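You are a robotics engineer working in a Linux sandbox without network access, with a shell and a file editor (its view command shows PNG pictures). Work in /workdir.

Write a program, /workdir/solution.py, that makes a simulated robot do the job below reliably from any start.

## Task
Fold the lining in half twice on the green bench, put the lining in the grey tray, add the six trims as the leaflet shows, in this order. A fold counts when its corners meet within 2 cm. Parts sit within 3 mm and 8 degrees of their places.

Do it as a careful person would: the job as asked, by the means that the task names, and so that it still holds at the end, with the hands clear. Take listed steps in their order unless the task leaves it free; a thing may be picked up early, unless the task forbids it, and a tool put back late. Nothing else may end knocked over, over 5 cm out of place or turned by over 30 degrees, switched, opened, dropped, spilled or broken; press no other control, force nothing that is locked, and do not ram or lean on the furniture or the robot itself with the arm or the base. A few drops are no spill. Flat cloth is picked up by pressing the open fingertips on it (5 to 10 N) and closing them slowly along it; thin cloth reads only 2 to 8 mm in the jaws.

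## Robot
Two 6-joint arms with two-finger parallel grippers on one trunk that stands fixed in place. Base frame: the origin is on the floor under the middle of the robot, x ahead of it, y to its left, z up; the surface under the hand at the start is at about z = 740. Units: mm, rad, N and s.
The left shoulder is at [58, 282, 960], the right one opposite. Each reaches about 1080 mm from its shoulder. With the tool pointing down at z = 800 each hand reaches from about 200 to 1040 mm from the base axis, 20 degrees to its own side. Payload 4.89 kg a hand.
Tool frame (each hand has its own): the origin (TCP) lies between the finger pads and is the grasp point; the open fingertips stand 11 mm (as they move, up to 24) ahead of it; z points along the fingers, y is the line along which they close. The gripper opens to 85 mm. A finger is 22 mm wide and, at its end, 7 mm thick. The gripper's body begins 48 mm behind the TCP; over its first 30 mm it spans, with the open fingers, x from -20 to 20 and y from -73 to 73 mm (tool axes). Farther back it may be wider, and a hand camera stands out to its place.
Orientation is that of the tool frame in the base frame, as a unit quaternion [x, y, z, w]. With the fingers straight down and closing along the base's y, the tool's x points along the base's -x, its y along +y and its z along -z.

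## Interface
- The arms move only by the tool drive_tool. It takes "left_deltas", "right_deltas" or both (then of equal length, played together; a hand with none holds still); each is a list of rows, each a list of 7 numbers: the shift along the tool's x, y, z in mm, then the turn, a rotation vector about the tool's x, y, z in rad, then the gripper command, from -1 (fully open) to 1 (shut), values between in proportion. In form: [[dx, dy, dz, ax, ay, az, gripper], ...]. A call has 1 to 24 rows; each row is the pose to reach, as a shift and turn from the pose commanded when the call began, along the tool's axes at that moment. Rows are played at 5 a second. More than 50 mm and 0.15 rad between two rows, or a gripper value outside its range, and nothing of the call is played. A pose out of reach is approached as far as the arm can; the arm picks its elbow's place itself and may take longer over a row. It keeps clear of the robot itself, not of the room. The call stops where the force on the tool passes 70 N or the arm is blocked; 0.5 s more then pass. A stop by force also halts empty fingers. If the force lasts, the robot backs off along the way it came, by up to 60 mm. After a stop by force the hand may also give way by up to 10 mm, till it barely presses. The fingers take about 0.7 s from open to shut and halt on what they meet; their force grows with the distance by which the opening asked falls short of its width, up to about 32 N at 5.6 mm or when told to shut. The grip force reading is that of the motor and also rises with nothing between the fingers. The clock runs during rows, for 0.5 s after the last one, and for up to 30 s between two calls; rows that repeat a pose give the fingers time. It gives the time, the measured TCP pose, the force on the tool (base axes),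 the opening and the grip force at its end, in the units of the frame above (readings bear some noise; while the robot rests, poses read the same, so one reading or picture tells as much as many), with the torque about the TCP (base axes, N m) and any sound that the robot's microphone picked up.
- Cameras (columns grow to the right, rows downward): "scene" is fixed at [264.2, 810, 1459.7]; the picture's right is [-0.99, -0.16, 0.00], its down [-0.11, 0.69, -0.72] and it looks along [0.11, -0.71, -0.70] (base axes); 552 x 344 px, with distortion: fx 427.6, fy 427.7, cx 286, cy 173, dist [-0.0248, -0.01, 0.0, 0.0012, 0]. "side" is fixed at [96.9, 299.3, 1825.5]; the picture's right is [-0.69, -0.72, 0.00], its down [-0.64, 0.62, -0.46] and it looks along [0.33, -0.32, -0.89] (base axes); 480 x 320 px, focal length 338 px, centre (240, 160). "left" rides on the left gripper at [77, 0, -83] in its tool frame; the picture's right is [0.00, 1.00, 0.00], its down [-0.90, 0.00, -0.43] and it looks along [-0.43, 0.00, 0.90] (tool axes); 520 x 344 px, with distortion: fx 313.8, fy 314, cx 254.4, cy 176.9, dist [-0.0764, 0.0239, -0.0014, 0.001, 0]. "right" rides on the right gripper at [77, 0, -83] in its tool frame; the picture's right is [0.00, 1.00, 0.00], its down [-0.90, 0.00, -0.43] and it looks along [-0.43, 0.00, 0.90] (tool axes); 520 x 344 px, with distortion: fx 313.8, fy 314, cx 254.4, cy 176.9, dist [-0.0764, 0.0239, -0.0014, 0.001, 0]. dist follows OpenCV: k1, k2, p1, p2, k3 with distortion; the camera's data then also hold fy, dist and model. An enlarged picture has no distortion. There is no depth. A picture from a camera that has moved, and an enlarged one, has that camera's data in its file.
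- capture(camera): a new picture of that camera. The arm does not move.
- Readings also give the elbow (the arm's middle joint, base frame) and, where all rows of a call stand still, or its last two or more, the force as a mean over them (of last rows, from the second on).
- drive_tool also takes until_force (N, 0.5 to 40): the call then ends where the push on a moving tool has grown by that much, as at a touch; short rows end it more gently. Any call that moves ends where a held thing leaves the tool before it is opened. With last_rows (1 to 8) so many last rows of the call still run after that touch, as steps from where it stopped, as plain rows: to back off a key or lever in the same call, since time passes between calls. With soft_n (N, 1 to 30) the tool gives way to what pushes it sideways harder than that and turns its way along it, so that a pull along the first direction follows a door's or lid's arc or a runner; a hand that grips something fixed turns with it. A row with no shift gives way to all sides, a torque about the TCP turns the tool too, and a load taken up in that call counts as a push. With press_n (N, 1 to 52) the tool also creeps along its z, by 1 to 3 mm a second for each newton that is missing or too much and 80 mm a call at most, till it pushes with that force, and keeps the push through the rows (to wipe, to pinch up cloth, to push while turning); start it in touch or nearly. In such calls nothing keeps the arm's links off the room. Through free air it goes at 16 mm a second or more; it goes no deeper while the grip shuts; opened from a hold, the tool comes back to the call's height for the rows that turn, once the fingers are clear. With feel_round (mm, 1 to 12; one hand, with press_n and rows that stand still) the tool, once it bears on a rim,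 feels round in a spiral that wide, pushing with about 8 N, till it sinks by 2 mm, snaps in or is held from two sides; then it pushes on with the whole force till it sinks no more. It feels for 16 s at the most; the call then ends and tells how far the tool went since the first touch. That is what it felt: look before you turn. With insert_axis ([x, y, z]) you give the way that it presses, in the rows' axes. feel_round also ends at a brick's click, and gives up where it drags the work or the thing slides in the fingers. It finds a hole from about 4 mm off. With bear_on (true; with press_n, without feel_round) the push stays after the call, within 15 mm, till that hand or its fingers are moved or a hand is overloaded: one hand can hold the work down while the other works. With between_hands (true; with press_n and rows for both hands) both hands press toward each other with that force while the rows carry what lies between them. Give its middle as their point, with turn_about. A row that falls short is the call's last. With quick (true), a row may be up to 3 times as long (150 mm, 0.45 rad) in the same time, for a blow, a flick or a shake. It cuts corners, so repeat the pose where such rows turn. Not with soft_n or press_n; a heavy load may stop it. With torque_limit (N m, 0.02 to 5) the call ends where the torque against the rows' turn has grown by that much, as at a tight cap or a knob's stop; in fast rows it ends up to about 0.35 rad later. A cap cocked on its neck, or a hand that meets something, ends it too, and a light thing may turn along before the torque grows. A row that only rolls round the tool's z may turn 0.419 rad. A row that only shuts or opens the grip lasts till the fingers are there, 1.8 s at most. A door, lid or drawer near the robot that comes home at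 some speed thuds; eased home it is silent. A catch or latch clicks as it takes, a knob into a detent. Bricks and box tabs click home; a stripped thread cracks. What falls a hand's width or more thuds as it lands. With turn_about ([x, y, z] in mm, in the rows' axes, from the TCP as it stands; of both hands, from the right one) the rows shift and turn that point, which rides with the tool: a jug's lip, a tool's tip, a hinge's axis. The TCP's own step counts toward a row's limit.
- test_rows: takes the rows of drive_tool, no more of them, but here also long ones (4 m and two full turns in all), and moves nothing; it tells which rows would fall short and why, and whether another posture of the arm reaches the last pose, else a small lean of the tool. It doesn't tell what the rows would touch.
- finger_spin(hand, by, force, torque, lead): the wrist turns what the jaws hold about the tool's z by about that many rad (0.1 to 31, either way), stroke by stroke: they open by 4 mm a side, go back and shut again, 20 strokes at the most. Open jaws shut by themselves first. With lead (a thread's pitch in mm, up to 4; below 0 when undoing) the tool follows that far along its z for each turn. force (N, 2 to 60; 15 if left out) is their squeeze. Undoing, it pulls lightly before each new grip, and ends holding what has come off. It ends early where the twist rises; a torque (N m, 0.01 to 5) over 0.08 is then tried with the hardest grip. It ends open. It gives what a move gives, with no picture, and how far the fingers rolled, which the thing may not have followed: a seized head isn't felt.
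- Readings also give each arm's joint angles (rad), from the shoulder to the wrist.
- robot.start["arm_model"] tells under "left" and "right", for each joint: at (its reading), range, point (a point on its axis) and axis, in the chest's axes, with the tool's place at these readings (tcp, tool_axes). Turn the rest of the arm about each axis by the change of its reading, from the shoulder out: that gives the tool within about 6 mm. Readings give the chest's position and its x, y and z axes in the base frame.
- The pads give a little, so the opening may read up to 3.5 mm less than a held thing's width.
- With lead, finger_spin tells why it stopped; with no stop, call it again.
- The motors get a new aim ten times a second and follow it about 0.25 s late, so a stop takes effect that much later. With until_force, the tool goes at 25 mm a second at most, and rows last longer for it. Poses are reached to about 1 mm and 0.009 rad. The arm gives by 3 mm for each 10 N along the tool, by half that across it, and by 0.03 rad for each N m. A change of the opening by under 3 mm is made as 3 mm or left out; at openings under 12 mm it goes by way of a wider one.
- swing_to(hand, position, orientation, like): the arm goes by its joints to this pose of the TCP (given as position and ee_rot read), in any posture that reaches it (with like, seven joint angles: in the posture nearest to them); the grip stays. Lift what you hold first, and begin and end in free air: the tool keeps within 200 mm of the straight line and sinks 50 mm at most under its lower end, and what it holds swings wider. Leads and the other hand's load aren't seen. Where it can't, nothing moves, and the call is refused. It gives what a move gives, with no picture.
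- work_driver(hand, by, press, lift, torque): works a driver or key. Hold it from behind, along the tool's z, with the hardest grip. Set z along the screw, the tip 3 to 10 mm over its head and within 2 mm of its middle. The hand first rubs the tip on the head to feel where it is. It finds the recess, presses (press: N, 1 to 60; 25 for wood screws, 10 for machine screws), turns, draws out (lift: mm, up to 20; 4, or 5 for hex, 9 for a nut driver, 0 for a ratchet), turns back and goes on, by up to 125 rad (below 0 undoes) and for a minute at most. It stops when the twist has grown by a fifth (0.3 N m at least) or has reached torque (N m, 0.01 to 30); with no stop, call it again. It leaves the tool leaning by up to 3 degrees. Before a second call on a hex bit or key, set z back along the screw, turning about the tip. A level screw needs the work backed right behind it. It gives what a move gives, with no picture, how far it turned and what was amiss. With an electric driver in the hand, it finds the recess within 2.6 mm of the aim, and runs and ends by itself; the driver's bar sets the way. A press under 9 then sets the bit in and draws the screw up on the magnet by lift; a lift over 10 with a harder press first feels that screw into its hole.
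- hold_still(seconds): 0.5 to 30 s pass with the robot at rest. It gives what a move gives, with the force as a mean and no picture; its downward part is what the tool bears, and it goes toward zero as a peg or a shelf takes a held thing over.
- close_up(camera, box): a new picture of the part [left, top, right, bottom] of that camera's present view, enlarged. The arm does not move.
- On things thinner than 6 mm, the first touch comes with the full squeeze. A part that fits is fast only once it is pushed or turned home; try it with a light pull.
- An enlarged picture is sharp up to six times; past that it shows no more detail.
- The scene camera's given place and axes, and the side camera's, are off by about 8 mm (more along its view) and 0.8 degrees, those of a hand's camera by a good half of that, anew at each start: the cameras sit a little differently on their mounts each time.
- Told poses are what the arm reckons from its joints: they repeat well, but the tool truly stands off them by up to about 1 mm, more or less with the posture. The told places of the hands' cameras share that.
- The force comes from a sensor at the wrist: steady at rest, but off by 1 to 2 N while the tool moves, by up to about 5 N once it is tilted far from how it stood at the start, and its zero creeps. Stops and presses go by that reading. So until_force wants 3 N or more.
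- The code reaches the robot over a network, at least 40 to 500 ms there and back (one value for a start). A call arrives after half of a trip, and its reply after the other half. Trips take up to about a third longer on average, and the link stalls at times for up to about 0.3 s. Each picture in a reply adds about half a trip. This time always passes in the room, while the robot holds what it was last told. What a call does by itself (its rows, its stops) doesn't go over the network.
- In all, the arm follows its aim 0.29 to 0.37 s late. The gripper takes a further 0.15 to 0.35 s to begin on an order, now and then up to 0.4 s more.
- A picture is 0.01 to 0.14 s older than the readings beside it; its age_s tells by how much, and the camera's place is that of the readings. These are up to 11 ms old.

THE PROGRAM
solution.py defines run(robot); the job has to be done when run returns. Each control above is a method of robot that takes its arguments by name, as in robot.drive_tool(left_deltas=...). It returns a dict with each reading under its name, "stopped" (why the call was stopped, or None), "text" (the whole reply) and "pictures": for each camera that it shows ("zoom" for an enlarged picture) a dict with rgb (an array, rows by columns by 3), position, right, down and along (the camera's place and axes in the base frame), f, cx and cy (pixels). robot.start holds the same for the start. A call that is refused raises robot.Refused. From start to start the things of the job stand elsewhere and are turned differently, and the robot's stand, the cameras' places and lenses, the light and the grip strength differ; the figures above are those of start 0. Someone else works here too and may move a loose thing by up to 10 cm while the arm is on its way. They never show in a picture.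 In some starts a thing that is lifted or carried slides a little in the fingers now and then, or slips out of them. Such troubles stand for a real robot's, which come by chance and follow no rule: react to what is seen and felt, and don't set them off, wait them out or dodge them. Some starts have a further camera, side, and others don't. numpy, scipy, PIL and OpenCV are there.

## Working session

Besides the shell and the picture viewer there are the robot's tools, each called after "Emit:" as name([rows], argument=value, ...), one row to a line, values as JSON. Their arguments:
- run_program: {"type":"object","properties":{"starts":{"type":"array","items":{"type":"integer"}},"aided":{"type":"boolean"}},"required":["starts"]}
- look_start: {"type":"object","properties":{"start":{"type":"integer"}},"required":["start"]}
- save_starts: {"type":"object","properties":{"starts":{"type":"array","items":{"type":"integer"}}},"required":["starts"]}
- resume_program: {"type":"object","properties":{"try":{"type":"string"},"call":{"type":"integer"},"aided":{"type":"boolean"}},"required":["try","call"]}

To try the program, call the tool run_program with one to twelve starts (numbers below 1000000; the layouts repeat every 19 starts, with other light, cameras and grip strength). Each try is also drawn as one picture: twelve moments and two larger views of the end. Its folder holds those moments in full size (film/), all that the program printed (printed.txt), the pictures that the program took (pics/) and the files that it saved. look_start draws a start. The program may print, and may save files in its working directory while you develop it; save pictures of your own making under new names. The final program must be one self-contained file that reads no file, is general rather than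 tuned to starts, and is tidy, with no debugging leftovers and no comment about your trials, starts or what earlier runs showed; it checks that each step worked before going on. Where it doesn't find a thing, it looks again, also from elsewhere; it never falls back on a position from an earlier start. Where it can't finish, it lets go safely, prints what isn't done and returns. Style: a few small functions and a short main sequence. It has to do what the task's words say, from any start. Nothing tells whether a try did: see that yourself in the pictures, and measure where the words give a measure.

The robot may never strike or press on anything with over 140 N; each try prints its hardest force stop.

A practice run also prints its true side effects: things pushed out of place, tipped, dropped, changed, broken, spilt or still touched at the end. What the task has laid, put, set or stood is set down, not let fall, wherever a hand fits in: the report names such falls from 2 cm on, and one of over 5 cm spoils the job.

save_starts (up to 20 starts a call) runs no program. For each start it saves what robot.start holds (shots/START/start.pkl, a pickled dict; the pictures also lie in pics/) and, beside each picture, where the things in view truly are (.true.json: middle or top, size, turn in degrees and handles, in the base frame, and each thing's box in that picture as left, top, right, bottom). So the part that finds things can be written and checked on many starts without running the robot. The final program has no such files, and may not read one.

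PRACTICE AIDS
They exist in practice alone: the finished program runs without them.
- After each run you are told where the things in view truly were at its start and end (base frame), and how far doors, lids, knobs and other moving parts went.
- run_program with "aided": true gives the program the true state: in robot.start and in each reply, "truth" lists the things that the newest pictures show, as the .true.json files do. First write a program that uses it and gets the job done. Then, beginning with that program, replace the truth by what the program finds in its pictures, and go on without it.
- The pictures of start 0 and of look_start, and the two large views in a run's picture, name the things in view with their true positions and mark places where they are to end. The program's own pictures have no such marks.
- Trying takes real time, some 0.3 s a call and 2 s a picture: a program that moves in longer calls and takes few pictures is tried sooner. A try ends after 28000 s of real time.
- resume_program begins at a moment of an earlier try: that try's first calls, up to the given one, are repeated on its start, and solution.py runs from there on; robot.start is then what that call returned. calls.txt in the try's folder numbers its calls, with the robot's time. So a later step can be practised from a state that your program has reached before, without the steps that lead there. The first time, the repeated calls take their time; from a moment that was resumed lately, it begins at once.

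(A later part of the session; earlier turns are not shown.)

View /workdir/tmp/a.png

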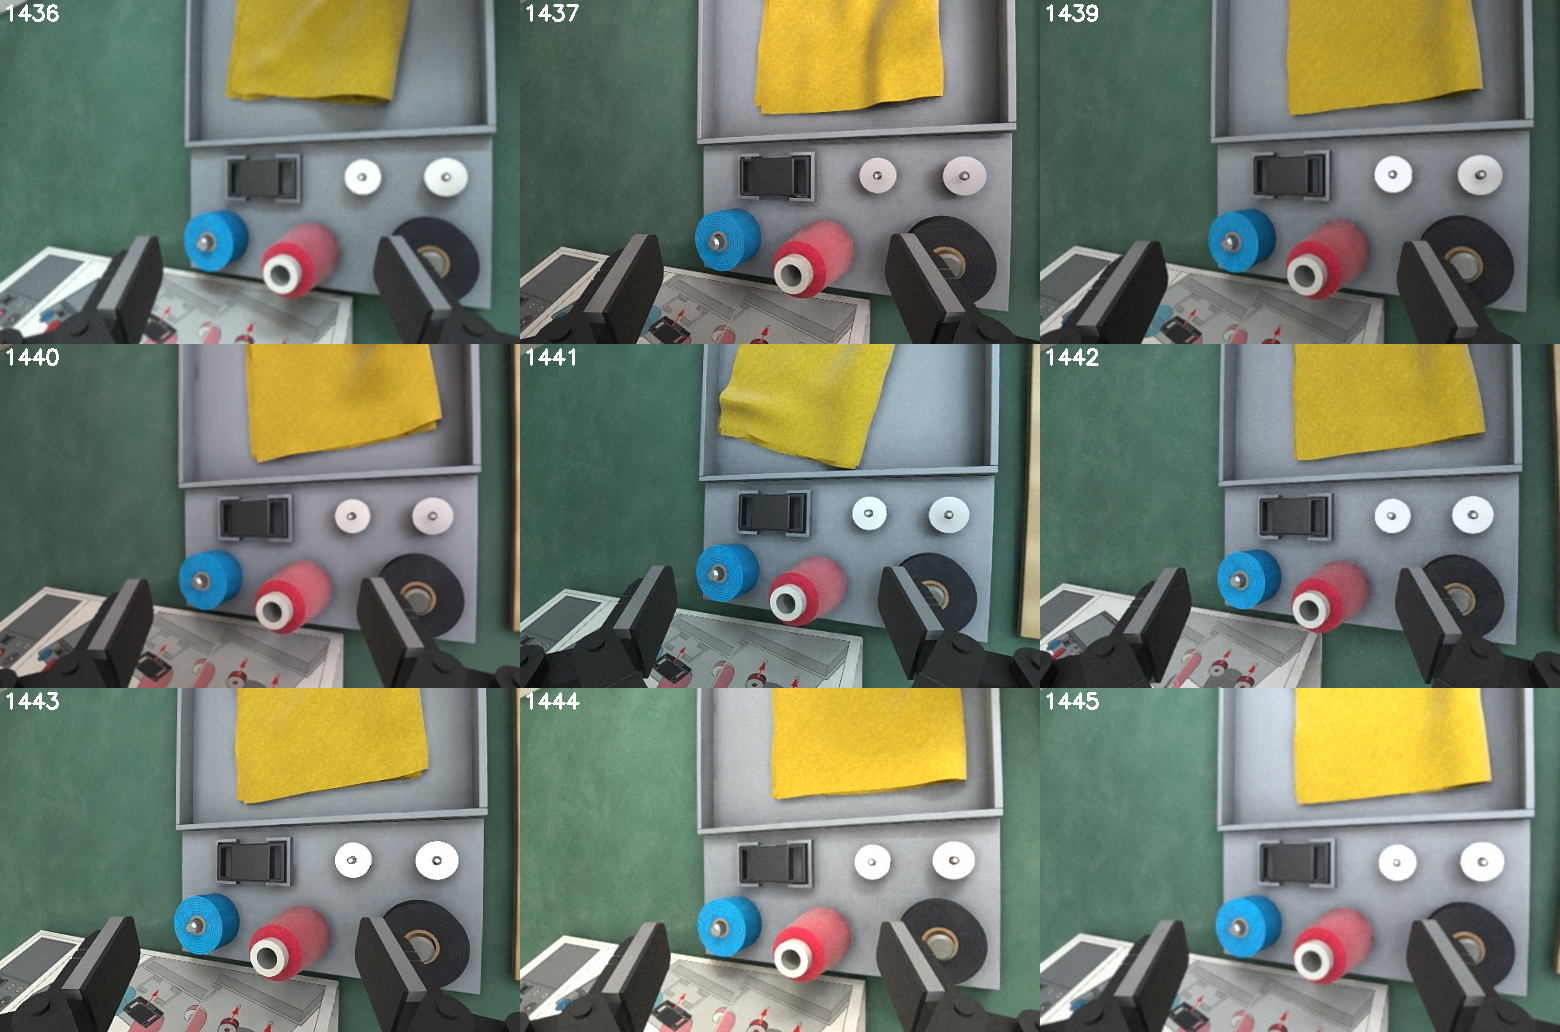

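```bash
cd /workdir; python3 - <<'EOF'
import glob,cv2,numpy as np
ims=[]
for run,n in ((1441,18),(1437,24)):
    for f in sorted(glob.glob(f'runs/105_start{run}/pics/*_left.png'))[-n:]:
        a=cv2.resize(cv2.imread(f),(312,206)); cv2.putText(a,f'{run} '+f.split('/')[-1][:3],(3,14),0,0.5,(0,255,255),1); ims.append(a)
cv2.imwrite('tmp/a.png',np.vstack([np.hstack(ims[i:i+6]) for i in range(0,42,6)]))
EOF
```

```text
(no output)
```

View /workdir/tmp/a.png

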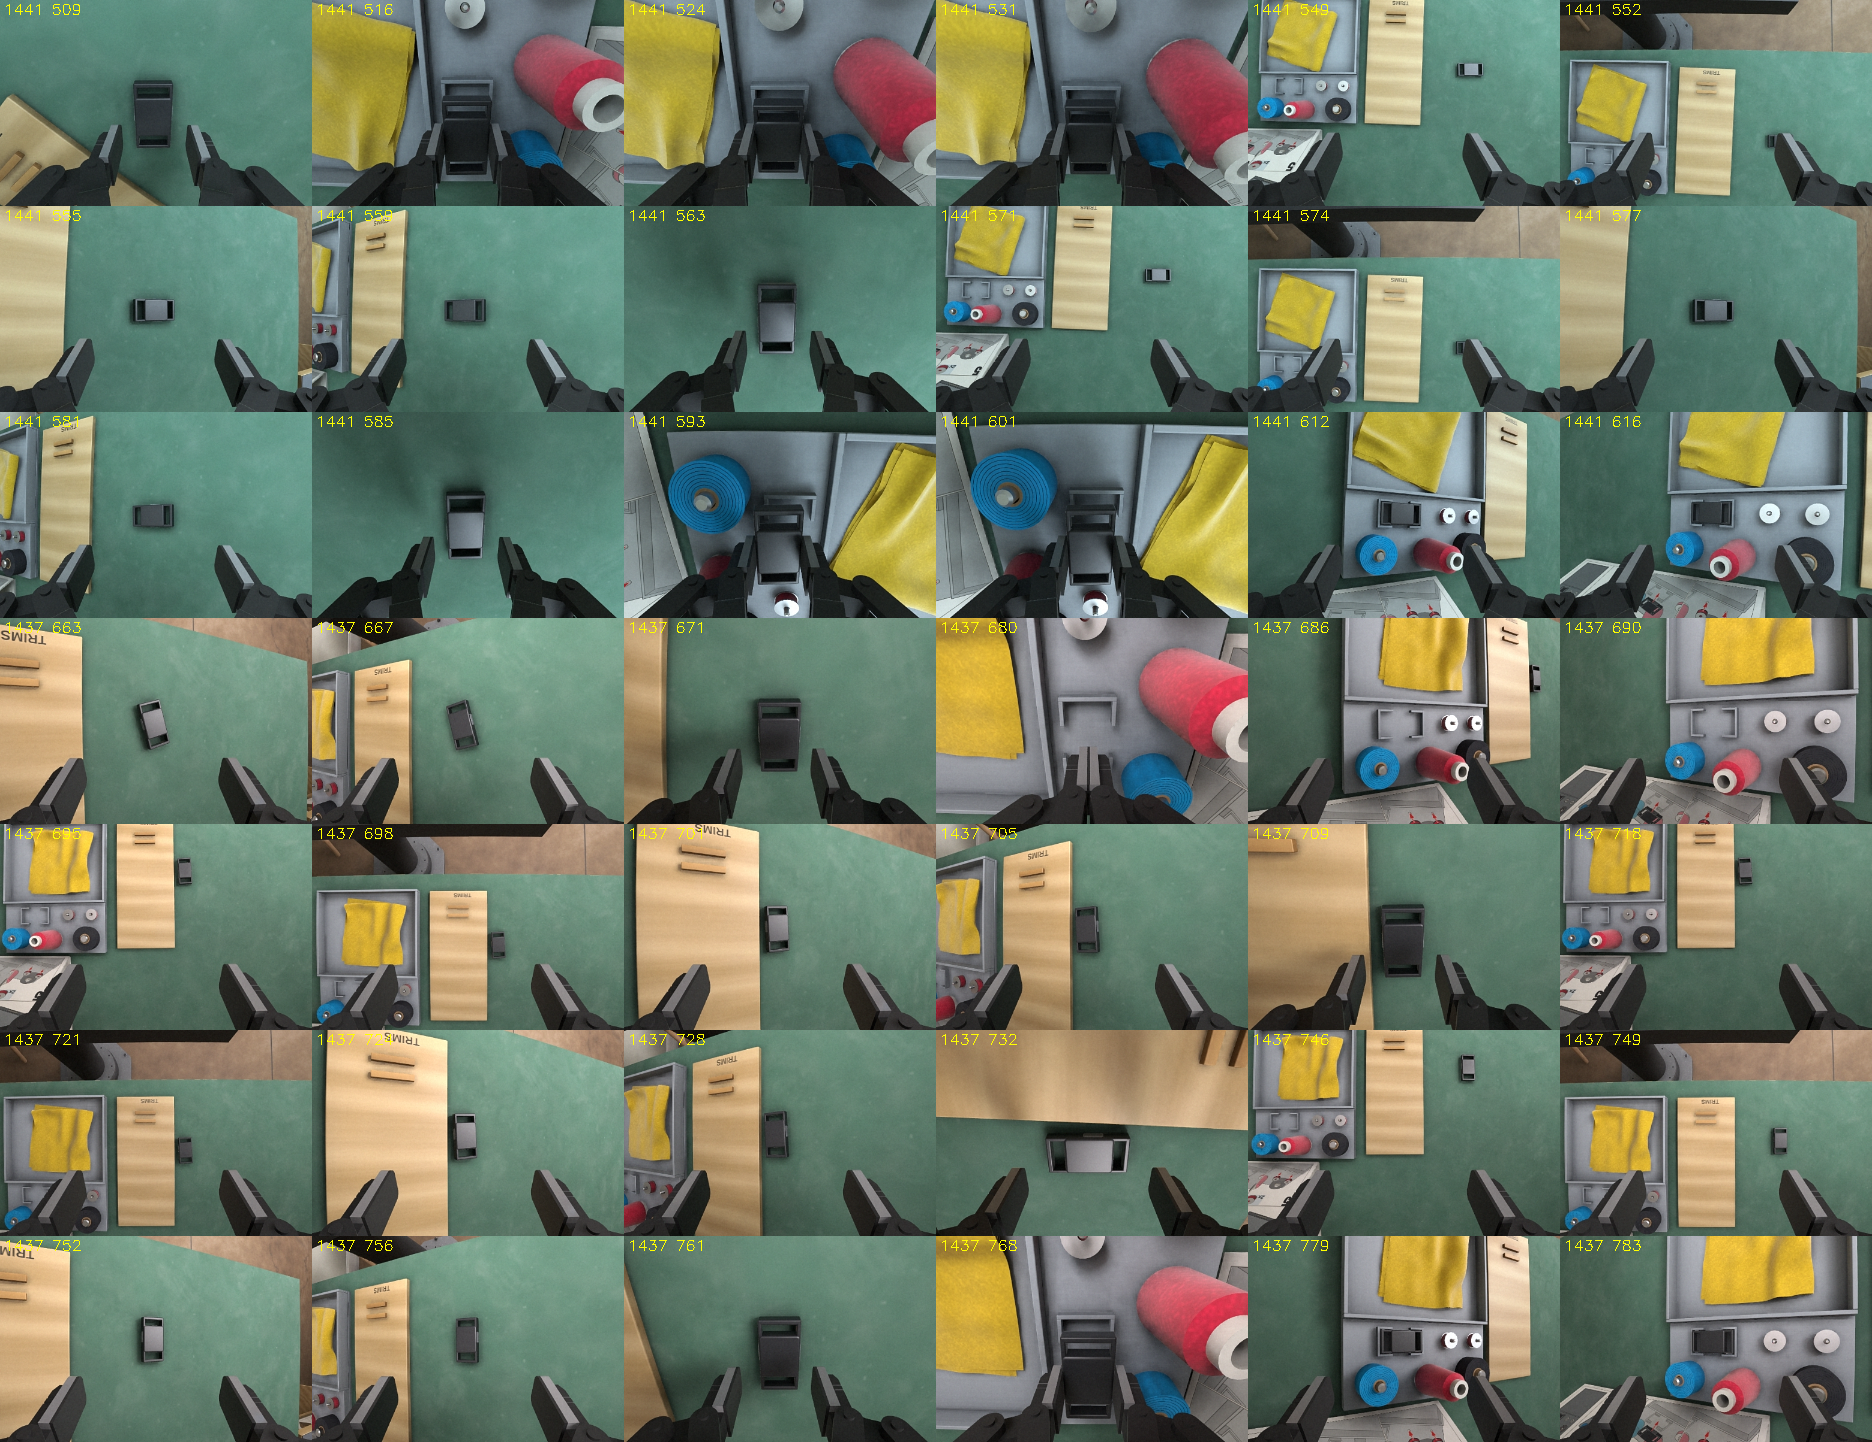

